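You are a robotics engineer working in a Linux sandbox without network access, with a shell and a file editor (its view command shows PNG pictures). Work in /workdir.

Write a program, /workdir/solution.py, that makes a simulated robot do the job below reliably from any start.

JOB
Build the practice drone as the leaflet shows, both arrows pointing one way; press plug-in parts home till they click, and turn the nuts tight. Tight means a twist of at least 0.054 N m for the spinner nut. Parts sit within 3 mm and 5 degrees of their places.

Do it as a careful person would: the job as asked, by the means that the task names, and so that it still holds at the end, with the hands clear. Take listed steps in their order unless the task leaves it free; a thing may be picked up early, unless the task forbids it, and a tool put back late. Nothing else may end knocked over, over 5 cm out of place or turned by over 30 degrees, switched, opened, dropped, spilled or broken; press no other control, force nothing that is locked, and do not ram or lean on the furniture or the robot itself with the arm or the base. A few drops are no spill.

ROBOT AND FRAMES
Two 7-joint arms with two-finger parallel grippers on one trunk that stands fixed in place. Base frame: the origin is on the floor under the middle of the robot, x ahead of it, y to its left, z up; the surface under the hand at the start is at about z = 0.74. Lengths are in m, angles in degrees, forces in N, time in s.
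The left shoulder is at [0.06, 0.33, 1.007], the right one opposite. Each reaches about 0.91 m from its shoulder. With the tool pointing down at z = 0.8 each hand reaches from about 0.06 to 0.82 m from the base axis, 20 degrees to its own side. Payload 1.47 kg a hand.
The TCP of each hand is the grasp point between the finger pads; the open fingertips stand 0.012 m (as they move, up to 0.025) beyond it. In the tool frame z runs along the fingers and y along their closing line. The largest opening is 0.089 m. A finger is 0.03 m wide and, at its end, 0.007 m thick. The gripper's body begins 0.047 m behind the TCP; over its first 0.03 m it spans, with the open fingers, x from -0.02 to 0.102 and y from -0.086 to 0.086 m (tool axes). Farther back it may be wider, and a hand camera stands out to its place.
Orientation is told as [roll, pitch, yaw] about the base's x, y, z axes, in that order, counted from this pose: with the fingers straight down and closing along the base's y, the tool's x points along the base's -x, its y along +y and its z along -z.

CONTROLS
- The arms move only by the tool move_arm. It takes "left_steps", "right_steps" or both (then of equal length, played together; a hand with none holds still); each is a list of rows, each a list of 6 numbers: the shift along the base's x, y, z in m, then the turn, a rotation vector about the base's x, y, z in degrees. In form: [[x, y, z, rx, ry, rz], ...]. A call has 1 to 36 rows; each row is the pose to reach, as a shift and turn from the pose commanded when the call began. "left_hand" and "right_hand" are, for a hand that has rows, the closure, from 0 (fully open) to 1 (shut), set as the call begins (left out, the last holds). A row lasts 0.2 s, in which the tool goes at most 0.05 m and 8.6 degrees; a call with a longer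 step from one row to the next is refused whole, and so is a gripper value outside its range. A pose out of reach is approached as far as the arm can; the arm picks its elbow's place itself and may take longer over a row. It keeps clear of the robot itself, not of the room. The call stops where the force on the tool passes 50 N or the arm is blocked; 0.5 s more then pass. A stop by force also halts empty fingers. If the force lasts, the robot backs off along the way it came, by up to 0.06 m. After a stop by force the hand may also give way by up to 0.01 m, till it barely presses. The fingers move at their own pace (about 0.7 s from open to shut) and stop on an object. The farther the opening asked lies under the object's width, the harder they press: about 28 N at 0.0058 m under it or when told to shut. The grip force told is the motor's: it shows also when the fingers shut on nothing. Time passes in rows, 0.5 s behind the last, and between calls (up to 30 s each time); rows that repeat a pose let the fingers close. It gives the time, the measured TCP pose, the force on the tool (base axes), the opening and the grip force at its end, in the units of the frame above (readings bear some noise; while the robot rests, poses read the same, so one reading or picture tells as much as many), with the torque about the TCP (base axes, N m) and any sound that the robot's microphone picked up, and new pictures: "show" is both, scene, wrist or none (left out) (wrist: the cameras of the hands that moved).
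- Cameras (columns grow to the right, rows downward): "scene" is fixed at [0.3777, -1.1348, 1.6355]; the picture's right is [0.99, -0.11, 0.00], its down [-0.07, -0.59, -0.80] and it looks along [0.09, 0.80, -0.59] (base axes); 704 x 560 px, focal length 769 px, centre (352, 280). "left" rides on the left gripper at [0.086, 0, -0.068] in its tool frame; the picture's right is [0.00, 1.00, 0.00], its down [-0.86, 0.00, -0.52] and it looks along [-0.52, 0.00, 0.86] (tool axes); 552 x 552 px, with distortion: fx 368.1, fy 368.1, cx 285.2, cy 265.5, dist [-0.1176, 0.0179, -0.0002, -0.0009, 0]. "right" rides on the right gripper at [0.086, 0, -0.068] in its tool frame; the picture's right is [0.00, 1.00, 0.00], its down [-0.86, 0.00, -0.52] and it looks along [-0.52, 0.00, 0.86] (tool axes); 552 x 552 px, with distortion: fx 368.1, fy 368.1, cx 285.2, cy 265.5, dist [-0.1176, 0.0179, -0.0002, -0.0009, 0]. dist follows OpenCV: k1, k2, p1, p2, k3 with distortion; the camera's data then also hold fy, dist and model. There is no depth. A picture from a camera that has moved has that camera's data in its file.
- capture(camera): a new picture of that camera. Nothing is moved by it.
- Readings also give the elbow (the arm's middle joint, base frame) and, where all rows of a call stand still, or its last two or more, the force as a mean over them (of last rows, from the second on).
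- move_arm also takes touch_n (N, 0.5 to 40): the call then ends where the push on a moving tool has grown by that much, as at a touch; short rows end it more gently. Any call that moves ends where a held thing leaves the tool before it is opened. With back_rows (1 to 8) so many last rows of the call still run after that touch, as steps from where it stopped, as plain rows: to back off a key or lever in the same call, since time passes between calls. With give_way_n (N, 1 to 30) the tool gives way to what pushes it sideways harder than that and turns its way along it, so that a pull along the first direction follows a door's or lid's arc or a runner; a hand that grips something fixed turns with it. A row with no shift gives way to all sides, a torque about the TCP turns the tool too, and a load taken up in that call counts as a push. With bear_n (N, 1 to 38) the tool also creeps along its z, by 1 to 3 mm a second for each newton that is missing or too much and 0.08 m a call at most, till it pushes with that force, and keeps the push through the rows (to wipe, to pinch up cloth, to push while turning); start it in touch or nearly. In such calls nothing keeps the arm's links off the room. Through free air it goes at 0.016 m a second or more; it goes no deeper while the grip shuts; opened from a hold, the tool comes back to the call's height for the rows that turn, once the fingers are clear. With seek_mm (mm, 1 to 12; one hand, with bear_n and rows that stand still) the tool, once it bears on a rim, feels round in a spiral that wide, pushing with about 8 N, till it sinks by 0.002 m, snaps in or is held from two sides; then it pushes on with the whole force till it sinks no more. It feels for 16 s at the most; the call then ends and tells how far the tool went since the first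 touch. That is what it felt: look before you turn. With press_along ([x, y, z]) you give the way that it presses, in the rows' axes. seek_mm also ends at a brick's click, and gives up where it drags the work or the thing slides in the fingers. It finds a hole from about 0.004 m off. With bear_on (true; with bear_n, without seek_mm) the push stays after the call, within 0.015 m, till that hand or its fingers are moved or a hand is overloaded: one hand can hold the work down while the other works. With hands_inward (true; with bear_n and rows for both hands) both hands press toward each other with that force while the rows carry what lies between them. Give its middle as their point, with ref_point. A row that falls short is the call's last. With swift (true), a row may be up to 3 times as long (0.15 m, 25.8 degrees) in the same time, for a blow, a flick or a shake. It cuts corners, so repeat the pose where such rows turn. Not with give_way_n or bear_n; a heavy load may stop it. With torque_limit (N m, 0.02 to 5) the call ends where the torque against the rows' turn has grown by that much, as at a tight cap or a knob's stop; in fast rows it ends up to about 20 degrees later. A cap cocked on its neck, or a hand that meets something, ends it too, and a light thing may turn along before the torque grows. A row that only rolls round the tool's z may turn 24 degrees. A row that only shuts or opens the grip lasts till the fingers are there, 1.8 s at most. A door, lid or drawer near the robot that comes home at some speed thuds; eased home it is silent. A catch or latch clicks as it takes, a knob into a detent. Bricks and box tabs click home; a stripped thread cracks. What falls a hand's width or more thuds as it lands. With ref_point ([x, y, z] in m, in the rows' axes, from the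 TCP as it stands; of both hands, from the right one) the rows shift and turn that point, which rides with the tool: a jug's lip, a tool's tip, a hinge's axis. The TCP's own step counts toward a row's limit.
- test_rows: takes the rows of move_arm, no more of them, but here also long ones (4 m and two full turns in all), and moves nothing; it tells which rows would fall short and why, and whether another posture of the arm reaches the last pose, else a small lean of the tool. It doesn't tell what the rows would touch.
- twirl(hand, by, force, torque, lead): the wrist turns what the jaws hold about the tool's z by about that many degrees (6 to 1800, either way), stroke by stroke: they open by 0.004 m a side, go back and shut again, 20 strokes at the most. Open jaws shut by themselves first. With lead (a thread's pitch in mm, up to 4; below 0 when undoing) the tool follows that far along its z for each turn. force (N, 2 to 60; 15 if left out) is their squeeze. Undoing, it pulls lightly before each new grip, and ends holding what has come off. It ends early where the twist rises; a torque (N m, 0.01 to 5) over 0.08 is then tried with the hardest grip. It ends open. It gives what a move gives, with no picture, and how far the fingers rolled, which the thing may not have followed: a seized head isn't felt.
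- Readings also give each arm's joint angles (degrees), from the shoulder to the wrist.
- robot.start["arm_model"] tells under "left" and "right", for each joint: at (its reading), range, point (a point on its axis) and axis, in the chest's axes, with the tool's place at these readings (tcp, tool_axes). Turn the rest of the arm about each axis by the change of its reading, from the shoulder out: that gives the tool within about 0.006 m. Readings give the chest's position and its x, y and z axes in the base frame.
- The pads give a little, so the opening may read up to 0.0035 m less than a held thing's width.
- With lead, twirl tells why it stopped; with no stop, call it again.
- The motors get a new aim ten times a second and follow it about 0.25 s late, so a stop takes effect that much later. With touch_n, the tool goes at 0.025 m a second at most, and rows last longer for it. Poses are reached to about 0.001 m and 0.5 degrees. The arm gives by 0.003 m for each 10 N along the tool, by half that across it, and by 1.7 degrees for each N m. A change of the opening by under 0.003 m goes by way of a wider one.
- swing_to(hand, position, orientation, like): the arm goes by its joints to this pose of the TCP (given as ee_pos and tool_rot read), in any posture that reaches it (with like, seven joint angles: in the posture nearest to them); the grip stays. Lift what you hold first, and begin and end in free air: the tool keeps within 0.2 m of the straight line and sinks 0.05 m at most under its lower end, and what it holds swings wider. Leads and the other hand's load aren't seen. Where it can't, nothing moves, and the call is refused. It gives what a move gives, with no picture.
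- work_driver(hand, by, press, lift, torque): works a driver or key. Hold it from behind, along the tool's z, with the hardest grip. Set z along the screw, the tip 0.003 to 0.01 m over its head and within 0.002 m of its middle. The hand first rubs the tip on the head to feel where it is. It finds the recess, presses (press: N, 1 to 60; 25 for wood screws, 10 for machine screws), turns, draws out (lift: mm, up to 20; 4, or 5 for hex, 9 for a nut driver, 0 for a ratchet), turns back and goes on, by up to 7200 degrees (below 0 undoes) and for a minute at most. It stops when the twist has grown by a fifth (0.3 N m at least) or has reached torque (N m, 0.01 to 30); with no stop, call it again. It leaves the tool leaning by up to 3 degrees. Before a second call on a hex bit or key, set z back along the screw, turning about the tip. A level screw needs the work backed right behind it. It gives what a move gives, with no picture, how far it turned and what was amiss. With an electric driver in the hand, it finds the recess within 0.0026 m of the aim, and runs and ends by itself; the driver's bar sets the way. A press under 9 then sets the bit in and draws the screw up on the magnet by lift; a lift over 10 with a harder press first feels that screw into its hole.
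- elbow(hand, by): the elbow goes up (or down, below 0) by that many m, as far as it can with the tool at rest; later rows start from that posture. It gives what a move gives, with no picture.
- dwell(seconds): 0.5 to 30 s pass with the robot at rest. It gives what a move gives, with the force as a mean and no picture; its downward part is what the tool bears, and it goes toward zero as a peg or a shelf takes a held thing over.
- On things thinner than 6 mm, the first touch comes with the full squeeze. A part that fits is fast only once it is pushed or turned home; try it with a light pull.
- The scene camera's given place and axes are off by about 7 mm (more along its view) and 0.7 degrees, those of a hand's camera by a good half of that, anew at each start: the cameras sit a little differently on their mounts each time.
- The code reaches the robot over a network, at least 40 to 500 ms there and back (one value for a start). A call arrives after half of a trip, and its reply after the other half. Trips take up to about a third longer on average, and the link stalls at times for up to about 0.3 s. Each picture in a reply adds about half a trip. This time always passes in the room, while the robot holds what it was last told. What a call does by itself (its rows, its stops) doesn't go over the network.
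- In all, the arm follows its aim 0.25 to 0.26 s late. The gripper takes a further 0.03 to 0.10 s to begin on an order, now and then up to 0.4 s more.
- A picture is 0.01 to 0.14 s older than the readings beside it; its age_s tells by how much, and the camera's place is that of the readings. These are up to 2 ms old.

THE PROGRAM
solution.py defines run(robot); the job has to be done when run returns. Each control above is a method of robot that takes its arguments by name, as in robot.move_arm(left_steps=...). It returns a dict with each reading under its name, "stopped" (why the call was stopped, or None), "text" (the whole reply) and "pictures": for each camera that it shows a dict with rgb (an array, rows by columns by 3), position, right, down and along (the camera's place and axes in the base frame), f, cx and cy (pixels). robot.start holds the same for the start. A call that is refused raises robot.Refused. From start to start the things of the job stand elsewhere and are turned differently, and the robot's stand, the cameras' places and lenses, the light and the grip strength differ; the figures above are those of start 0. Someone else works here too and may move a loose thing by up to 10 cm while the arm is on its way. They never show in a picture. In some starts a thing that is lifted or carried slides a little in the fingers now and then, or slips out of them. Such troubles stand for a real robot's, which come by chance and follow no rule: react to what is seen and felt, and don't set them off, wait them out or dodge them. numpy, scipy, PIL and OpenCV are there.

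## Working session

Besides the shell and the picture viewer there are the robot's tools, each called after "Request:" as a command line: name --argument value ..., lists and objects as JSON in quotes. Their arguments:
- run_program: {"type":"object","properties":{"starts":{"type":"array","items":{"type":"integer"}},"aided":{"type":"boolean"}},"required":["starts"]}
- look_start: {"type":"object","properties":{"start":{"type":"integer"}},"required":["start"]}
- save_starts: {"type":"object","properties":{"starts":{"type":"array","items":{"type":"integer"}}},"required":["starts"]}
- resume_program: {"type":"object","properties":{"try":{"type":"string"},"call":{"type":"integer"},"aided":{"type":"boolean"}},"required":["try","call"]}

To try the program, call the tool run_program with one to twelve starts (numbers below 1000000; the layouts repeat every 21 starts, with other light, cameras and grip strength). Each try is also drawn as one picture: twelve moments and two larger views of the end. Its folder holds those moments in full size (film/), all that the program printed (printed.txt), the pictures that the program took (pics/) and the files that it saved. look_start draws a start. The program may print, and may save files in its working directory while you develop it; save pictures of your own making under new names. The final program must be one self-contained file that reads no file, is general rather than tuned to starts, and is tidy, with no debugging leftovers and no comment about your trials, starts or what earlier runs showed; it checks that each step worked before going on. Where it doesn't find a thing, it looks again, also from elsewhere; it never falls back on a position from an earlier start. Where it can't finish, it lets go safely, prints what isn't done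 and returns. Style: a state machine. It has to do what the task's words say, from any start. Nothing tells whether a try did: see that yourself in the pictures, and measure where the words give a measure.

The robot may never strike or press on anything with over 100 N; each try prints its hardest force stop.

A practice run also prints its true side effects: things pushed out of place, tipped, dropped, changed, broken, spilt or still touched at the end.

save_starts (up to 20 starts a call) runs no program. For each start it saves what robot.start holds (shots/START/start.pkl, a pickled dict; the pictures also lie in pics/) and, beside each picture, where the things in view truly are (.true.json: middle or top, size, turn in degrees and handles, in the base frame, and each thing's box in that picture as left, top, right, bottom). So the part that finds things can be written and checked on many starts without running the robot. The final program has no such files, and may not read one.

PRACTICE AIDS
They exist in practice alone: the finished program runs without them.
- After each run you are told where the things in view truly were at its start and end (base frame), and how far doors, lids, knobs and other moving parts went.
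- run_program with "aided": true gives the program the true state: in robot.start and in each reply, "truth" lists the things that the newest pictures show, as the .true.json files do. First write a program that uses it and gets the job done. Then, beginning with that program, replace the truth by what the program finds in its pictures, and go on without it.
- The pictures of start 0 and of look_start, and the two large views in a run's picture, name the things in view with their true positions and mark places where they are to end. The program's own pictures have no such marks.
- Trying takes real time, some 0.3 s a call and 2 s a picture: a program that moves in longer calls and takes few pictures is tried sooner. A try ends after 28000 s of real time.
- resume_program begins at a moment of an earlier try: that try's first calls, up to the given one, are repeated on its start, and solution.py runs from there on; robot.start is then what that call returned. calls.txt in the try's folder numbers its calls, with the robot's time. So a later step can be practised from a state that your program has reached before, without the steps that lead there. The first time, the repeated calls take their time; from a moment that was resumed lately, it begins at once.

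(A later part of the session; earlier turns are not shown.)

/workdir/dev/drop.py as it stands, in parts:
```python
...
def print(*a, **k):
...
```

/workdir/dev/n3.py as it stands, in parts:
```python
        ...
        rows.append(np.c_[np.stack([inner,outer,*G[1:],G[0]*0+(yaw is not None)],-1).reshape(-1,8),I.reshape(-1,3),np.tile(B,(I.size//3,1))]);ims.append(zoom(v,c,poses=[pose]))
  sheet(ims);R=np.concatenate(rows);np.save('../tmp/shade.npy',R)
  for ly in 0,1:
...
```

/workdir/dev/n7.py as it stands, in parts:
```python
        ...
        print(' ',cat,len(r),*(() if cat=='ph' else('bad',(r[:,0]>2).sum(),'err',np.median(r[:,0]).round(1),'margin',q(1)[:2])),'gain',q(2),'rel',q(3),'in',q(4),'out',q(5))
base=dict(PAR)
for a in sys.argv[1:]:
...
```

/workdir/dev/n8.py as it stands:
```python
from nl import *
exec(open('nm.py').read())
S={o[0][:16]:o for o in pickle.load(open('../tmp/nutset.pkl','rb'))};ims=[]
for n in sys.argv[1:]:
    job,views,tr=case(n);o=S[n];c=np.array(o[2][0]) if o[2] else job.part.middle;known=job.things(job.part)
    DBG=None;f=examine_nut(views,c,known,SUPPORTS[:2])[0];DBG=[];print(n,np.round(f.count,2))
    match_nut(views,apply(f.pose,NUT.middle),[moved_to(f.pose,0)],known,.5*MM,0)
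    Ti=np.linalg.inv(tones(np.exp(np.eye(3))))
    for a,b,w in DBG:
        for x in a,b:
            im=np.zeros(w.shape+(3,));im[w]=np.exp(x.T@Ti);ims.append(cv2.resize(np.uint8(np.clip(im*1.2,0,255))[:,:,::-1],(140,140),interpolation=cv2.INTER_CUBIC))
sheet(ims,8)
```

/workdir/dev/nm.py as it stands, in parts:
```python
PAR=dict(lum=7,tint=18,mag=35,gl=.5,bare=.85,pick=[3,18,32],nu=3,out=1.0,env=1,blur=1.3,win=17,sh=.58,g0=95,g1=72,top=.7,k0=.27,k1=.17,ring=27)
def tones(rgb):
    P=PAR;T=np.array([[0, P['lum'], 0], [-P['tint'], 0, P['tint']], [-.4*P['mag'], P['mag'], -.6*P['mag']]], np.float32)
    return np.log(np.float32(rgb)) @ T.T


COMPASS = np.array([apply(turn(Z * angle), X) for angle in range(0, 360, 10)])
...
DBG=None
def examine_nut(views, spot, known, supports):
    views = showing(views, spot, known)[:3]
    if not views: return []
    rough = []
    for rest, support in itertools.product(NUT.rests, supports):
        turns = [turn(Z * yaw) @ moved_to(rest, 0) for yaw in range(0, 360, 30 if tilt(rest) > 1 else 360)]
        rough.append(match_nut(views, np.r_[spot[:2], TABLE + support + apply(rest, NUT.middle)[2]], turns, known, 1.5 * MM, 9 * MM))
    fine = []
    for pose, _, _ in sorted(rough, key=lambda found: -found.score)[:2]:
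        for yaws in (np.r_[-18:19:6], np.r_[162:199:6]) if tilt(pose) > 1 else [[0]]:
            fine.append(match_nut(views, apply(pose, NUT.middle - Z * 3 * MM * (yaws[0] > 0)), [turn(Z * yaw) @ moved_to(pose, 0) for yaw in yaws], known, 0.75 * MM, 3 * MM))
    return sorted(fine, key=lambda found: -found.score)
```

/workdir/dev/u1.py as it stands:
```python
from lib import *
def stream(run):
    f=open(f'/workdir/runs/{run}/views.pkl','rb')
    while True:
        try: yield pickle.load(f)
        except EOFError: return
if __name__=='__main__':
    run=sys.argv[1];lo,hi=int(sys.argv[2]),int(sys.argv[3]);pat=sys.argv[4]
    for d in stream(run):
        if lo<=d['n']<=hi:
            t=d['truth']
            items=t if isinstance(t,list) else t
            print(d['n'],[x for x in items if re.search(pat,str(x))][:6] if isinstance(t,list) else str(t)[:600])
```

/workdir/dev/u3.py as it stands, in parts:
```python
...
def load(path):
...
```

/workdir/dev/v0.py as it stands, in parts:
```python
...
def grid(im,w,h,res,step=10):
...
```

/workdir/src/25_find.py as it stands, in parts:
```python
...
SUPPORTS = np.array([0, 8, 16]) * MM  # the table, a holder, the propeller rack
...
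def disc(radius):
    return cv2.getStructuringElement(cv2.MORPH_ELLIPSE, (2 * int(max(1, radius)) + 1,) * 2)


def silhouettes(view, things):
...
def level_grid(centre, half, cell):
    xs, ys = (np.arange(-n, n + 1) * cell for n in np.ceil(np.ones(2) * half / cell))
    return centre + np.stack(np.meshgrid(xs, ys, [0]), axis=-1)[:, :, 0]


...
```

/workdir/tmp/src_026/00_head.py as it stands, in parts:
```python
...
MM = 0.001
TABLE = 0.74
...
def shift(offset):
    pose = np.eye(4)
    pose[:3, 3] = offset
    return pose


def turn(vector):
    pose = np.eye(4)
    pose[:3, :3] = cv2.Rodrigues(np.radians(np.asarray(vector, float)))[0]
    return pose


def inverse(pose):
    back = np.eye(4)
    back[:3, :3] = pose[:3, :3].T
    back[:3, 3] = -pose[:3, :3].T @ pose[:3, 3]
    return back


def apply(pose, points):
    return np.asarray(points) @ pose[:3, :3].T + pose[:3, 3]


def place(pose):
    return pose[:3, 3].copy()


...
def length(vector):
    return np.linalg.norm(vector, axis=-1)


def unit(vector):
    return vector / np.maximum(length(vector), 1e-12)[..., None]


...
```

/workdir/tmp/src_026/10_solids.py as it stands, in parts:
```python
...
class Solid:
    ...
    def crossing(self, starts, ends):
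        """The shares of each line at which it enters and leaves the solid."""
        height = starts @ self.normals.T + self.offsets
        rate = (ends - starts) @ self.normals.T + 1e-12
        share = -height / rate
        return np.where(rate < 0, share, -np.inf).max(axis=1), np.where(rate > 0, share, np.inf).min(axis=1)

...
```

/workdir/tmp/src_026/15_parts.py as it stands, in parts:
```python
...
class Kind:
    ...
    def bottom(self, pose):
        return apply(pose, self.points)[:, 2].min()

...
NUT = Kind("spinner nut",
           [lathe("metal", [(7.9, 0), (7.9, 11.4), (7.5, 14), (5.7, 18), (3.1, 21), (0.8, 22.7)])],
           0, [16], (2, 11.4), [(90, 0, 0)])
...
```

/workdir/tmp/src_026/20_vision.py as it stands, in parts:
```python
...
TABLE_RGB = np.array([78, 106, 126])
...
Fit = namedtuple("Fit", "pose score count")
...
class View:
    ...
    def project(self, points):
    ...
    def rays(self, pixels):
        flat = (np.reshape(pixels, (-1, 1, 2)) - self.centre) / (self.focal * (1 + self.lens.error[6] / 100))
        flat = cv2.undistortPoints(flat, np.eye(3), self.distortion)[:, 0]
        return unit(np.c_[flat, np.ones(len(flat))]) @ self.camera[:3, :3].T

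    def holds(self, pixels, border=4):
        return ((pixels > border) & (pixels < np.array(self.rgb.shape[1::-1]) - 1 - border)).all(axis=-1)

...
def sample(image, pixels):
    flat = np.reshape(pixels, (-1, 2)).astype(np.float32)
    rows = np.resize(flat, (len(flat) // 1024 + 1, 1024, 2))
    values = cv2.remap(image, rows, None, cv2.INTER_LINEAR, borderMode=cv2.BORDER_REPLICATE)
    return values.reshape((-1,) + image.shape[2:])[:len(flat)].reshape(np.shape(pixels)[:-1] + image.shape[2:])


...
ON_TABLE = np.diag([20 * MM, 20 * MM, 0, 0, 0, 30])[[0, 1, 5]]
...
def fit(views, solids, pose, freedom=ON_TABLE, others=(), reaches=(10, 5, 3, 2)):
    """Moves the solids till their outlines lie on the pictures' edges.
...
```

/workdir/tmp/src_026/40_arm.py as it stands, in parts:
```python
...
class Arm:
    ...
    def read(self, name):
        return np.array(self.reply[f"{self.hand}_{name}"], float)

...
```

View /workdir/tmp/p.png

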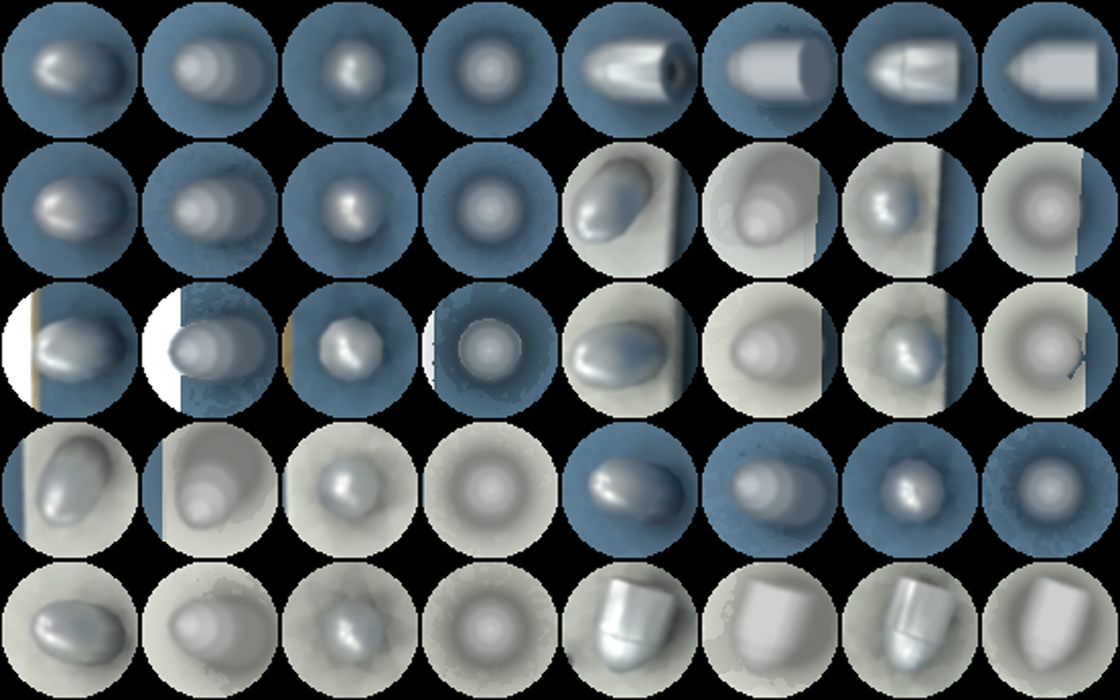

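```bash
cd /workdir/dev && sed -i 's/^base=dict(PAR)/base=dict(PAR)\nif __name__!="__main__": sys.argv[1:]=[]/' n7.py && cat > n9.py <<'EOF'
from n7 import *
rows=[];solid=NUT.solids[0]
for n,cat,views,known,spot,c in C:
    if cat=='ph' or re.match('023_start26_0(619|689|745)',n): continue
    if cat=='ly': pose=examine_nut(views,spot,known,SUPPORTS[:2])[0].pose
    else:
        pose=shift(np.r_[c[:2],TABLE+.008*(cat=='ho')]);pose=fit(views,NUT.solids,pose,ON_TABLE/30,known,(2,2)).pose
    for v in views:
        m=apply(pose,NUT.middle);eye=place(v.camera);grid=level_grid(m,17*MM,.75*MM);rays=unit(grid.reshape(-1,3)-eye)
        start,ways=apply(inverse(pose),eye),rays@pose[:3,:3];enter,leave=solid.crossing(start,start+ways)
        hit=cv2.erode(np.uint8(enter<leave).reshape(grid.shape[:2]),disc(1)).ravel()>0
        pts=start+ways[hit]*enter[hit,None];N=solid.normals[(pts@solid.normals.T+solid.offsets).argmax(1)]@pose[:3,:3].T
        face=-(rays[hit]*N).sum(1);mir=rays[hit]+2*face[:,None]*N;h=apply(pose,pts)[:,2]-NUT.bottom(pose)
        around=sample(v.developed,v.project(m+27*MM*COMPASS))/64/.95+1;w=np.exp(3*mir@COMPASS.T);env=w@around/w.sum(1,keepdims=True)
        I=sample(v.developed,v.project(grid)).reshape(-1,3)[hit]/64+1
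        rows.append(np.c_[I,mir[:,2],face,h/MM,env,np.tile(np.median(around,0),(len(I),1)),np.tile(np.mean(around,0),(len(I),1)),np.full(len(I),['up','ho','ly'].index(cat))])
np.save('../tmp/shade.npy',np.concatenate(rows))
EOF
python n9.py; cat > n10.py <<'EOF'
from nl import *
exec(open('nm.py').read())
R=np.load('../tmp/shade.npy')[::3];I,up,face,h,env,med,mean,cat=R[:,:3],R[:,3:4],R[:,4:5],R[:,5:6],R[:,6:9],R[:,9:12],R[:,12:15],R[:,15]
def M(p,g,occ=1,tab=1):
    sky=(1+up)/2
    return np.array([1,p[0],p[1]])*(p[2]+p[3]*sky+p[4]*face**p[5]+g*p[6]*(1-sky)**2+tab*TABLE_RGB*p[7]*sky*(1-sky))*(1-occ*p[8]*np.exp(-h/p[9]))
for name,g,k in ('env',env,{}),('med',med,{}),('mean',mean,{}),('env noocc',env,dict(occ=0)),('env notab',env,dict(tab=0)):
    r=least_squares(lambda p:(np.log(np.maximum(M(p,g,**k),1))-np.log(I)).dot(tones(np.exp(np.eye(3)))).ravel(),[1.03,1.05,20,130,20,4,.4,.5,.3,5],loss='cauchy',f_scale=1.5)
    e=r.fun.reshape(-1,3);print(name,r.x.round(3),[(np.log1p((e[cat==c]**2).sum(1)/3).mean().round(2),e[cat==c].std(0).round(1),e[cat==c].mean(0).round(1)) for c in range(3)])
EOF
python n10.py | sed -E 's/np.float64|array//g'
```

```text
env [     1.011      1.008 -24420.637    237.983  24389.707     -0.001      0.736      0.495      0.646      9.486] [((0.64), ([1.1, 1.5, 0.5]), ([ 0.2, -0.4,  0.2])), ((0.29), ([0.8, 0.7, 0.3]), ([-0.1,  0. , -0. ])), ((0.43), ([1.1, 1. , 0.3]), ([-0.2,  0.2, -0.1]))]
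med [     1.013      1.012 -25855.68     238.482  25824.23      -0.002      0.678      0.502      0.639      9.536] [((0.66), ([1.1, 1.5, 0.4]), ([ 0.1, -0.3,  0.1])), ((0.33), ([0.9, 1. , 0.3]), ([-0. , -0.2, -0. ])), ((0.43), ([1.1, 0.9, 0.3]), ([-0.2,  0.2, -0.1]))]
mean [     1.011      1.007 -28728.315    244.846  28693.121     -0.001      0.733      0.508      0.643      9.917] [((0.66), ([1.1, 1.6, 0.4]), ([ 0.2, -0.5,  0.1])), ((0.35), ([0.9, 0.9, 0.3]), ([-0.2, -0. , -0. ])), ((0.44), ([1.1, 1. , 0.3]), ([-0.2,  0.2, -0.1]))]
env noocc [  1.01    1.006  -3.373 256.456 -88.775   3.257   0.586   0.493   0.3     5.   ] [((0.65), ([1.3, 1.4, 0.6]), ([ 0.1, -0.4,  0.2])), ((0.34), ([1. , 0.7, 0.3]), ([-0.3,  0.1, -0.1])), ((0.4), ([1. , 1. , 0.3]), ([ 0.2,  0.2, -0.1]))]
env notab [     1.028      1.036 -23735.427    250.119  23712.979     -0.001      0.802      0.5        0.693     11.282] [((0.65), ([1.1, 1.5, 0.5]), ([ 0.2, -0.5,  0.1])), ((0.29), ([0.8, 0.7, 0.3]), ([-0.1, -0. , -0. ])), ((0.47), ([1.2, 0.9, 0.3]), ([-0.2,  0.2, -0.1]))]
```

```bash
cd /workdir/dev && cat > n10.py <<'EOF'
from nl import *
exec(open('nm.py').read())
R=np.load('../tmp/shade.npy');I,up,face,h,env,med,mean,cat=R[:,:3],R[:,3],R[:,4],R[:,5],R[:,6:9],R[:,9:12],R[:,12:15],R[:,15]
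t=np.log(I[:,2]/I[:,0]);vid=np.r_[0,np.cumsum(np.diff(med[:,0])!=0)]
for c in range(3):
    print('cat',c)
    for lo in np.arange(-1,1,.25):
        m=(cat==c)&(up>lo)&(up<=lo+.25);print(f' {lo+.125:.2f}',m.sum(),'G',np.percentile(I[m,1],[10,50,90]).round(),'tint',np.percentile(t[m],[10,50,90]).round(2),'h',h[m].mean().round())
print([(int(cat[vid==v][0]),round(float(np.median(t[(vid==v)&(up>0)])),2),round(float(np.log(med[vid==v][0,2]/med[vid==v][0,0])),2)) for v in range(1,vid.max(),4)])
EOF
python n10.py
```

```text
cat 0
 -0.88 2246 G [41. 55. 72.] tint [0.34 0.46 0.57] h 7.0
 -0.62 3013 G [ 73.  87. 108.] tint [0.16 0.28 0.4 ] h 15.0
 -0.38 1527 G [ 81.  95. 133.] tint [0.08 0.22 0.34] h 17.0
 -0.12 3903 G [ 85. 110. 149.] tint [0.05 0.15 0.3 ] h 19.0
 0.12 869 G [107. 134. 181.] tint [0.02 0.08 0.16] h 20.0
 0.38 2217 G [109. 139. 187.] tint [0.02 0.06 0.13] h 21.0
 0.62 429 G [134. 157. 185.] tint [0.01 0.03 0.06] h 22.0
 0.88 212 G [139. 165. 191.] tint [0.02 0.03 0.05] h 22.0
cat 1
 -0.88 2049 G [ 72.  90. 112.] tint [-0.    0.02  0.08] h 7.0
 -0.62 2699 G [102. 120. 133.] tint [0.   0.02 0.12] h 15.0
 -0.38 1347 G [107. 127. 146.] tint [0.01 0.03 0.11] h 17.0
 -0.12 3581 G [111. 129. 154.] tint [0.01 0.04 0.1 ] h 19.0
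 0.12 830 G [123. 150. 185.] tint [0.01 0.03 0.07] h 20.0
 0.38 1912 G [122. 144. 190.] tint [0.01 0.04 0.07] h 21.0
 0.62 369 G [135. 156. 191.] tint [0.01 0.03 0.05] h 22.0
 0.88 209 G [142. 169. 191.] tint [0.01 0.02 0.04] h 22.0
cat 2
 -0.88 1179 G [ 49.  66. 101.] tint [0.11 0.28 0.46] h 9.0
 -0.62 473 G [ 73.  93. 112.] tint [0.04 0.2  0.29] h 10.0
 -0.38 1949 G [ 91. 107. 128.] tint [0.08 0.15 0.21] h 12.0
 -0.12 1047 G [ 97. 117. 147.] tint [0.06 0.12 0.19] h 13.0
 0.12 2476 G [109. 133. 162.] tint [0.03 0.08 0.14] h 13.0
 0.38 1877 G [118. 144. 182.] tint [0.02 0.06 0.1 ] h 14.0
 0.62 3387 G [131. 162. 195.] tint [0.01 0.04 0.06] h 15.0
 0.88 3514 G [137. 162. 193.] tint [0.01 0.03 0.05] h 15.0
[(0, 0.03, 0.48), (0, 0.05, 0.51), (2, 0.03, 0.48), (1, 0.03, -0.03), (1, 0.03, -0.03), (2, 0.02, -0.03), (0, 0.06, 0.48), (1, 0.03, -0.02), (0, 0.04, 0.53), (1, 0.03, -0.02), (2, 0.03, 0.48), (1, 0.02, -0.03), (0, 0.02, 0.47), (2, 0.03, 0.48), (0, 0.05, 0.49), (2, 0.04, 0.48), (2, 0.05, 0.48), (1, 0.03, -0.02), (2, 0.05, 0.49), (0, 0.04, 0.47), (1, 0.03, -0.02), (2, 0.05, 0.5), (2, 0.06, 0.48), (2, 0.03, 0.45), (1, 0.02, -0.03)]
```

```bash
cd /workdir/dev && sed -i 's/N=solid.normals\[(pts@solid.normals.T+solid.offsets).argmax(1)\]@pose/N=unit(np.exp((pts@solid.normals.T+solid.offsets)\/(.2*MM))@solid.normals)@pose/' n9.py && python n9.py && cat > n10.py <<'EOF'
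from nl import *
R=np.load('../tmp/shade.npy')[::3];I,up,face,h,env,med,mean,cat=R[:,:3],R[:,3:4],np.clip(R[:,4:5],0,1),R[:,5:6],R[:,6:9],R[:,9:12],R[:,12:15],R[:,15]
T=np.array([[0,1/20,0],[-1/6,0,1/6],[-.4/2.5,1/2.5,-.6/2.5]])
def M(p,g,occ=1,tab=1,fa=1):
    sky=(1+up)/2
    return np.array([1,p[0],p[1]])*(p[2]+p[3]*sky+fa*p[4]*face+g*p[6]*(1-sky)**2+tab*TABLE_RGB*p[7]*sky*(1-sky))*(1-occ*p[8]*np.exp(-h/6))
for name,g,k in ('env',env,{}),('med',med,{}),('mean',mean,{}),('env noocc',env,dict(occ=0)),('env notab',env,dict(tab=0)),('env noface',env,dict(fa=0)),('env noface notab',env,dict(fa=0,tab=0)):
    r=least_squares(lambda p:((M(p,g,**k)-I)@T.T).ravel(),[1.03,1.05,20,130,20,4,.4,.5,.3],loss='cauchy',f_scale=1.5)
    e=r.fun.reshape(-1,3);print(name,r.x.round(2),[(np.log1p((e[cat==c]**2).sum(1)/3).mean().round(2),e[cat==c].std(0).round(1),e[cat==c].mean(0).round(1)) for c in range(3)])
EOF
python n10.py | sed -E 's/np.float64|array|[()]//g; s/ +/ /g'
```

```text
env [ 1.02 1.01 34.96 228.26 -76.73 1604.55 0.64 0.43 0.66] [0.4, [0.9, 0.9, 0.6], [ 0. , -0.2, 0.3], 0.27, [0.8, 0.6, 0.4], [-0.2, 0. , -0. ], 0.37, [1. , 0.6, 0.4], [-0.1, 0.1, -0.1]]
med [ 1.02 1.01 39. 230.95 -84.66 -2522.86 0.6 0.46 0.63] [0.41, [0.9, 0.9, 0.5], [-0. , -0.1, 0.2], 0.32, [0.8, 0.8, 0.5], [-0.1, -0.1, 0. ], 0.37, [1. , 0.6, 0.4], [-0.1, 0.1, -0.1]]
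mean [ 1.01 1.01 37.69 234.76 -85.84 -0.55 0.64 0.44 0.65] [0.41, [0.9, 0.9, 0.5], [ 0. , -0.2, 0.2], 0.33, [0.8, 0.8, 0.4], [-0.2, 0.1, -0. ], 0.37, [1. , 0.6, 0.4], [-0.1, 0.1, -0.1]]
env noocc [ 1.01 1. 34.73 226.18 -82.22 1596.57 0.54 0.56 0.3 ] [0.43, [1. , 0.8, 0.6], [-0. , -0.2, 0.3], 0.32, [0.9, 0.6, 0.4], [-0.3, 0.1, -0.1], 0.37, [1. , 0.6, 0.4], [ 0.1, 0.1, -0. ]]
env notab [ 1.03 1.03 36.51 223.39 -65.62 3597.86 0.68 0.5 0.78] [0.43, [0.9, 0.9, 0.6], [ 0. , -0.3, 0.2], 0.28, [0.8, 0.6, 0.4], [-0.2, -0.1, 0. ], 0.4, [1.1, 0.6, 0.4], [-0.1, 0.1, -0.1]]
env noface [ 1.02 1.01 8.14 179.15 -725. 309.69 0.65 0.37 0.7 ] [0.43, [1. , 0.9, 0.6], [ 0.1, -0.2, 0.3], 0.27, [0.8, 0.6, 0.4], [-0.2, 0. , -0. ], 0.39, [1.1, 0.6, 0.4], [-0.2, 0.1, -0.1]]
env noface notab [ 1.03 1.04 12.82 180.95 -1084.11 113.19 0.68 0.5 0.81] [0.44, [1. , 0.9, 0.6], [ 0.1, -0.3, 0.2], 0.28, [0.8, 0.6, 0.4], [-0.1, -0.1, 0. ], 0.42, [1.1, 0.6, 0.4], [-0.1, 0.2, -0.1]]
```

```bash
cd /workdir/dev && python - <<'EOF'
s=open('nm.py').read()
b=s.index('def examine_nut')
s='''PAR=dict(lum=20,tint=6,mag=2.5,nu=3,blur=1.3,win=17,ring=27,lo=.6,hi=1.1,pick=[3,18,32],mix=0.,bare=.85)
def tones(rgb):
    P=PAR;T=np.array([[0, 1/P['lum'], 0], [-1/P['tint'], 0, 1/P['tint']], [-.4/P['mag'], 1/P['mag'], -.6/P['mag']]], np.float32)
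    return np.float32(rgb) @ T.T

COMPASS = np.array([apply(turn(Z * angle), X) for angle in range(0, 360, 10)])
def nut_picture(attitude, eye, grid, around):
    solid, pose = NUT.solids[0], attitude @ shift(-NUT.middle)
    rays = unit(grid.reshape(-1, 3) - eye)
    enter, leave = solid.crossing(apply(inverse(pose), eye), apply(inverse(pose), eye + rays))
    hit = enter < leave
    picture = np.zeros((len(rays), 5), np.float32)
    below = eye + rays * (NUT.bottom(pose) - eye[2]) / rays[:, 2:] - apply(pose, Z * 9 * MM)
    picture[:, 4] = np.maximum(1 - (10 * MM / length(below)) ** 3, .62) * ~hit
    rays = rays[hit]
    points = eye + rays * enter[hit, None]
    heights = apply(inverse(pose), points) @ solid.normals.T + solid.offsets
    normals = unit(np.exp(heights / (0.2 * MM)) @ solid.normals) @ pose[:3, :3].T
    mirrored = rays - 2 * (rays * normals).sum(axis=1, keepdims=True) * normals
    sky, weights = (1 + mirrored[:, 2:]) / 2, np.exp(3 * mirrored @ COMPASS.T)
    ground = weights @ around / weights.sum(axis=1, keepdims=True)
    colours = 8 + sky * [179, 183, 182] + 0.37 * sky * (1 - sky) * TABLE_RGB + 0.65 * (1 - sky) ** 2 * ground
    picture[hit, :3] = tones(colours * (1 - 0.7 * np.exp((NUT.bottom(pose) - points[:, 2:]) / (6 * MM))))
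    picture[hit, 3] = 1
    return picture.reshape(*grid.shape[:2], 5)

def match_nut(views, middle, turns, known, cell, reach):
    P=PAR
    window, grid = level_grid(np.zeros(3), P['win'] * MM, cell), level_grid(middle, P['win'] * MM + reach, cell)
    within, count = length(window) < P['win'] * MM, len(grid) - len(window) + 1
    gains, most, inner, area, outer, rest = np.zeros((6, len(turns), count, count))
    for view in views:
        pixels = view.project(grid)
        around = sample(view.developed, view.project(middle + P['ring'] * MM * COMPASS)) / 64 / 0.95 + 1
        free = sample(np.float32(view.clear > silhouettes(view, known)), pixels) * view.holds(pixels)
        seen = tones(sample(view.developed, pixels) / 64 + 1)
        grounds = tones(around[around[:, 0].argsort()[P['pick']]])
        shaded = np.clip(seen @ grounds.T / length(grounds) ** 2, P['lo'], P['hi'])[..., None] * grounds
        choice = length(shaded - seen[:, :, None]).argmin(axis=2)
        plain = np.take_along_axis(shaded, choice[..., None, None], 2)[:, :, 0]
        layers = np.lib.stride_tricks.sliding_window_view(np.dstack([seen, plain, free, grounds[choice]]), within.shape, (0, 1))[..., within]
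        seen, plain, free, ground = layers[:, :, :3], layers[:, :, 3:6], layers[:, :, 6], layers[:, :, 7:]

        def unlike(a, b):
            return free * np.log1p(((a - b) ** 2).sum(axis=-2) / P['nu'])

        bare = plain * (1 - P['mix']) + ground * P['mix'] * P['bare']
        null = unlike(seen, bare)
        for i, attitude in enumerate(turns):
            eye = place(view.camera) - middle
            picture = cv2.GaussianBlur(nut_picture(attitude, eye, window, around), (0, 0), P['blur'] * length(eye) / view.focal[0] / cell)[within].T
            hit = picture[3]
            picture = picture[:3] + (1 - hit) * plain * (1 - P['mix']) + picture[4] * ground * P['mix']
            loss = unlike(seen, picture)
            gains[i] += (null - loss).sum(axis=-1)
            most[i] += unlike(picture, bare).sum(axis=-1)
            inner[i] += loss @ hit; area[i] += free @ hit; outer[i] += loss @ (1 - hit); rest[i] += free @ (1 - hit)
            if DBG is not None: DBG.append((seen[count//2,count//2], picture[count//2,count//2], within))
    i, row, column = best = np.unravel_index(gains.argmax(), gains.shape)
    pose = shift(grid[row + len(window) // 2, column + len(window) // 2]) @ turns[i] @ shift(-NUT.middle)
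    return Fit(pose, gains[best] / within.sum() / len(views), (gains[best] / (most[best] + 1e-6), inner[best] / (area[best] + 1e-6), outer[best] / (rest[best] + 1e-6)))

DBG=None
'''+s[b:]
open('nm.py','w').write(s)
EOF
sed -i 's/Ti=np.linalg.inv(tones(np.exp(np.eye(3))))/Ti=np.linalg.inv(tones(np.eye(3)))/; s/np.exp(x.T@Ti)/x.T@Ti/' n8.py
(python n7.py "" "mix=.5" "mix=1" "lo=.8"> /tmp/a.txt & python n7.py "mix=.5,nu=1" "mix=.5,lum=12" "mix=.5,tint=4" > /tmp/b.txt; wait; cat /tmp/a.txt /tmp/b.txt)
```

```text
base
   023_start40_0524 [ 8.2   0.91  0.06  0.35  0.3   0.05 -2.82  0.87 -7.65]
   023_start40_0566 [ 2.13  1.1   0.11  0.4   0.31  0.09 -0.22  2.12 -0.1 ]
  up 19 bad 0 err 1.2 margin [1.44 2.17] gain [0.06 0.23 0.27] rel [0.19 0.68 0.83] in [0.2  0.27 0.68] out [0.02 0.03 0.22]
  ho 20 bad 1 err 0.9 margin [0.91 2.13] gain [0.02 0.07 0.11] rel [0.1  0.38 0.57] in [0.15 0.3  0.47] out [0.02 0.05 0.13]
  ly 15 bad 1 err 0.5 margin [1.1  1.23] gain [0.11 0.61 0.66] rel [0.4  0.87 0.94] in [0.26 0.34 0.39] out [0.04 0.06 0.14]
  ph 9 gain [-0.62 -0.29 -0.  ] rel [-1.   -0.83 -0.52] in [0.42 1.22 2.95] out [0.07 0.12 0.59]
mix=.5
  up 19 bad 0 err 1.1 margin [1.29 1.6 ] gain [0.13 0.34 0.41] rel [0.26 0.71 0.84] in [0.2  0.27 0.69] out [0.04 0.06 0.29]
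  ho 20 bad 0 err 0.7 margin [1.05 1.32] gain [0.07 0.16 0.23] rel [0.25 0.54 0.68] in [0.15 0.29 0.47] out [0.04 0.11 0.18]
  ly 15 bad 1 err 0.5 margin [1.   1.19] gain [0.22 0.76 0.82] rel [0.61 0.91 0.95] in [0.26 0.34 0.4 ] out [0.07 0.1  0.21]
  ph 9 gain [-0.72 -0.24  0.1 ] rel [-1.08 -0.57  0.2 ] in [0.28 1.04 3.01] out [0.11 0.32 1.13]
mix=1
  up 19 bad 1 err 0.9 margin [0.78 1.3 ] gain [0.24 0.52 0.62] rel [0.34 0.73 0.85] in [0.2  0.28 0.89] out [0.09 0.14 0.45]
  ho 20 bad 2 err 1.1 margin [0.5  1.14] gain [0.2  0.31 0.42] rel [0.35 0.59 0.71] in [0.16 0.33 0.51] out [0.09 0.18 0.34]
  ly 15 bad 0 err 0.5 margin [1.01 1.15] gain [0.46 0.98 1.07] rel [0.77 0.91 0.95] in [0.26 0.35 0.43] out [0.13 0.21 0.34]
  ph 9 gain [-0.79 -0.23  0.01] rel [-1.03 -0.38  0.12] in [0.29 1.29 3.05] out [0.21 0.53 1.35]
lo=.8
  up 19 bad 0 err 0.9 margin [1.25 1.48] gain [0.11 0.35 0.42] rel [0.29 0.78 0.9 ] in [0.22 0.28 0.68] out [0.06 0.13 0.28]
  ho 20 bad 1 err 0.7 margin [0.66 1.11] gain [0.12 0.17 0.21] rel [0.46 0.57 0.87] in [0.17 0.31 0.49] out [0.07 0.13 0.29]
  ly 15 bad 1 err 0.5 margin [0.73 1.2 ] gain [0.2  0.73 0.78] rel [0.56 0.9  0.95] in [0.26 0.36 0.42] out [0.1  0.26 0.44]
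  ph 9 gain [-0.62 -0.22  0.  ] rel [-1.   -0.64  0.04] in [0.23 1.22 2.94] out [0.07 0.21 0.63]
mix=.5,nu=1
  up 19 bad 0 err 0.9 margin [1.34 1.64] gain [0.17 0.53 0.63] rel [0.2  0.64 0.75] in [0.47 0.6  1.3 ] out [0.11 0.17 0.5 ]
  ho 20 bad 1 err 0.7 margin [0.61 1.37] gain [0.17 0.3  0.38] rel [0.26 0.5  0.59] in [0.37 0.63 0.92] out [0.1  0.24 0.41]
  ly 15 bad 1 err 0.5 margin [0.99 1.21] gain [0.4  1.08 1.16] rel [0.55 0.83 0.86] in [0.59 0.72 0.82] out [0.17 0.24 0.45]
  ph 9 gain [-1.08 -0.43  0.05] rel [-1.   -0.53  0.06] in [0.66 1.71 4.02] out [0.28 0.69 1.46]
mix=.5,lum=12
  up 19 bad 0 err 1.1 margin [1.22 1.64] gain [0.16 0.39 0.45] rel [0.26 0.68 0.8 ] in [0.31 0.4  0.88] out [0.06 0.09 0.39]
  ho 20 bad 1 err 0.7 margin [0.26 1.33] gain [0.1  0.23 0.31] rel [0.2  0.52 0.58] in [0.26 0.46 0.68] out [0.08 0.16 0.25]
  ly 15 bad 1 err 0.5 margin [1.08 1.22] gain [0.28 0.83 0.88] rel [0.5  0.84 0.87] in [0.45 0.57 0.65] out [0.09 0.13 0.27]
  ph 9 gain [-0.78 -0.33 -0.01] rel [-1.07 -0.54 -0.15] in [0.36 1.31 3.05] out [0.17 0.4  1.24]
mix=.5,tint=4
  up 19 bad 0 err 0.9 margin [1.26 1.6 ] gain [0.11 0.46 0.56] rel [0.17 0.68 0.82] in [0.27 0.38 0.94] out [0.06 0.09 0.36]
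  ho 20 bad 0 err 0.7 margin [1.05 1.3 ] gain [0.11 0.2  0.28] rel [0.31 0.53 0.73] in [0.18 0.37 0.63] out [0.04 0.12 0.24]
  ly 15 bad 1 err 0.5 margin [0.96 1.17] gain [0.31 0.98 1.07] rel [0.67 0.91 0.92] in [0.32 0.42 0.51] out [0.1  0.15 0.32]
  ph 9 gain [-0.98 -0.34  0.08] rel [-1.04 -0.62  0.15] in [0.47 1.25 3.74] out [0.16 0.42 1.21]
```

```bash
cd /workdir; wc -l src/*.py; cat dev/nm.py; ls runs | tail -3
```

```text
  100 src/00_head.py
   98 src/10_solids.py
  122 src/15_parts.py
  208 src/20_vision.py
  229 src/25_find.py
  124 src/30_space.py
  258 src/40_arm.py
  207 src/50_plan.py
  632 src/60_job.py
 1978 total
PAR=dict(lum=20,tint=6,mag=2.5,nu=3,blur=1.3,win=17,ring=27,lo=.6,hi=1.1,pick=[3,18,32],mix=0.,bare=.85)
def tones(rgb):
    P=PAR;T=np.array([[0, 1/P['lum'], 0], [-1/P['tint'], 0, 1/P['tint']], [-.4/P['mag'], 1/P['mag'], -.6/P['mag']]], np.float32)
    return np.float32(rgb) @ T.T

COMPASS = np.array([apply(turn(Z * angle), X) for angle in range(0, 360, 10)])
def nut_picture(attitude, eye, grid, around):
    solid, pose = NUT.solids[0], attitude @ shift(-NUT.middle)
    rays = unit(grid.reshape(-1, 3) - eye)
    enter, leave = solid.crossing(apply(inverse(pose), eye), apply(inverse(pose), eye + rays))
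    hit = enter < leave
    picture = np.zeros((len(rays), 5), np.float32)
    below = eye + rays * (NUT.bottom(pose) - eye[2]) / rays[:, 2:] - apply(pose, Z * 9 * MM)
    picture[:, 4] = np.maximum(1 - (10 * MM / length(below)) ** 3, .62) * ~hit
    rays = rays[hit]
    points = eye + rays * enter[hit, None]
    heights = apply(inverse(pose), points) @ solid.normals.T + solid.offsets
    normals = unit(np.exp(heights / (0.2 * MM)) @ solid.normals) @ pose[:3, :3].T
    mirrored = rays - 2 * (rays * normals).sum(axis=1, keepdims=True) * normals
    sky, weights = (1 + mirrored[:, 2:]) / 2, np.exp(3 * mirrored @ COMPASS.T)
    ground = weights @ around / weights.sum(axis=1, keepdims=True)
    colours = 8 + sky * [179, 183, 182] + 0.37 * sky * (1 - sky) * TABLE_RGB + 0.65 * (1 - sky) ** 2 * ground
    picture[hit, :3] = tones(colours * (1 - 0.7 * np.exp((NUT.bottom(pose) - points[:, 2:]) / (6 * MM))))
    picture[hit, 3] = 1
    return picture.reshape(*grid.shape[:2], 5)

def match_nut(views, middle, turns, known, cell, reach):
    P=PAR
    window, grid = level_grid(np.zeros(3), P['win'] * MM, cell), level_grid(middle, P['win'] * MM + reach, cell)
    within, count = length(window) < P['win'] * MM, len(grid) - len(window) + 1
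    gains, most, inner, area, outer, rest = np.zeros((6, len(turns), count, count))
    for view in views:
        pixels = view.project(grid)
        around = sample(view.developed, view.project(middle + P['ring'] * MM * COMPASS)) / 64 / 0.95 + 1
        free = sample(np.float32(view.clear > silhouettes(view, known)), pixels) * view.holds(pixels)
        seen = tones(sample(view.developed, pixels) / 64 + 1)
        grounds = tones(around[around[:, 0].argsort()[P['pick']]])
        shaded = np.clip(seen @ grounds.T / length(grounds) ** 2, P['lo'], P['hi'])[..., None] * grounds
        choice = length(shaded - seen[:, :, None]).argmin(axis=2)
        plain = np.take_along_axis(shaded, choice[..., None, None], 2)[:, :, 0]
        layers = np.lib.stride_tricks.sliding_window_view(np.dstack([seen, plain, free, grounds[choice]]), within.shape, (0, 1))[..., within]
        seen, plain, free, ground = layers[:, :, :3], layers[:, :, 3:6], layers[:, :, 6], layers[:, :, 7:]

        def unlike(a, b):
            return free * np.log1p(((a - b) ** 2).sum(axis=-2) / P['nu'])

        bare = plain * (1 - P['mix']) + ground * P['mix'] * P['bare']
        null = unlike(seen, bare)
        for i, attitude in enumerate(turns):
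            eye = place(view.camera) - middle
            picture = cv2.GaussianBlur(nut_picture(attitude, eye, window, around), (0, 0), P['blur'] * length(eye) / view.focal[0] / cell)[within].T
            hit = picture[3]
            picture = picture[:3] + (1 - hit) * plain * (1 - P['mix']) + picture[4] * ground * P['mix']
            loss = unlike(seen, picture)
            gains[i] += (null - loss).sum(axis=-1)
            most[i] += unlike(picture, bare).sum(axis=-1)
            inner[i] += loss @ hit; area[i] += free @ hit; outer[i] += loss @ (1 - hit); rest[i] += free @ (1 - hit)
            if DBG is not None: DBG.append((seen[count//2,count//2], picture[count//2,count//2], within))
    i, row, column = best = np.unravel_index(gains.argmax(), gains.shape)
    pose = shift(grid[row + len(window) // 2, column + len(window) // 2]) @ turns[i] @ shift(-NUT.middle)
    return Fit(pose, gains[best] / within.sum() / len(views), (gains[best] / (most[best] + 1e-6), inner[best] / (area[best] + 1e-6), outer[best] / (rest[best] + 1e-6)))

DBG=None
def examine_nut(views, spot, known, supports):
    views = showing(views, spot, known)[:3]
    if not views: return []
    rough = []
    for rest, support in itertools.product(NUT.rests, supports):
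        turns = [turn(Z * yaw) @ moved_to(rest, 0) for yaw in range(0, 360, 30 if tilt(rest) > 1 else 360)]
        rough.append(match_nut(views, np.r_[spot[:2], TABLE + support + apply(rest, NUT.middle)[2]], turns, known, 1.5 * MM, 9 * MM))
    fine = []
    for pose, _, _ in sorted(rough, key=lambda found: -found.score)[:2]:
        for yaws in (np.r_[-18:19:6], np.r_[162:199:6]) if tilt(pose) > 1 else [[0]]:
            fine.append(match_nut(views, apply(pose, NUT.middle - Z * 3 * MM * (yaws[0] > 0)), [turn(Z * yaw) @ moved_to(pose, 0) for yaw in yaws], known, 0.75 * MM, 3 * MM))
    return sorted(fine, key=lambda found: -found.score)
027_start50
027_start52
027_start54
```

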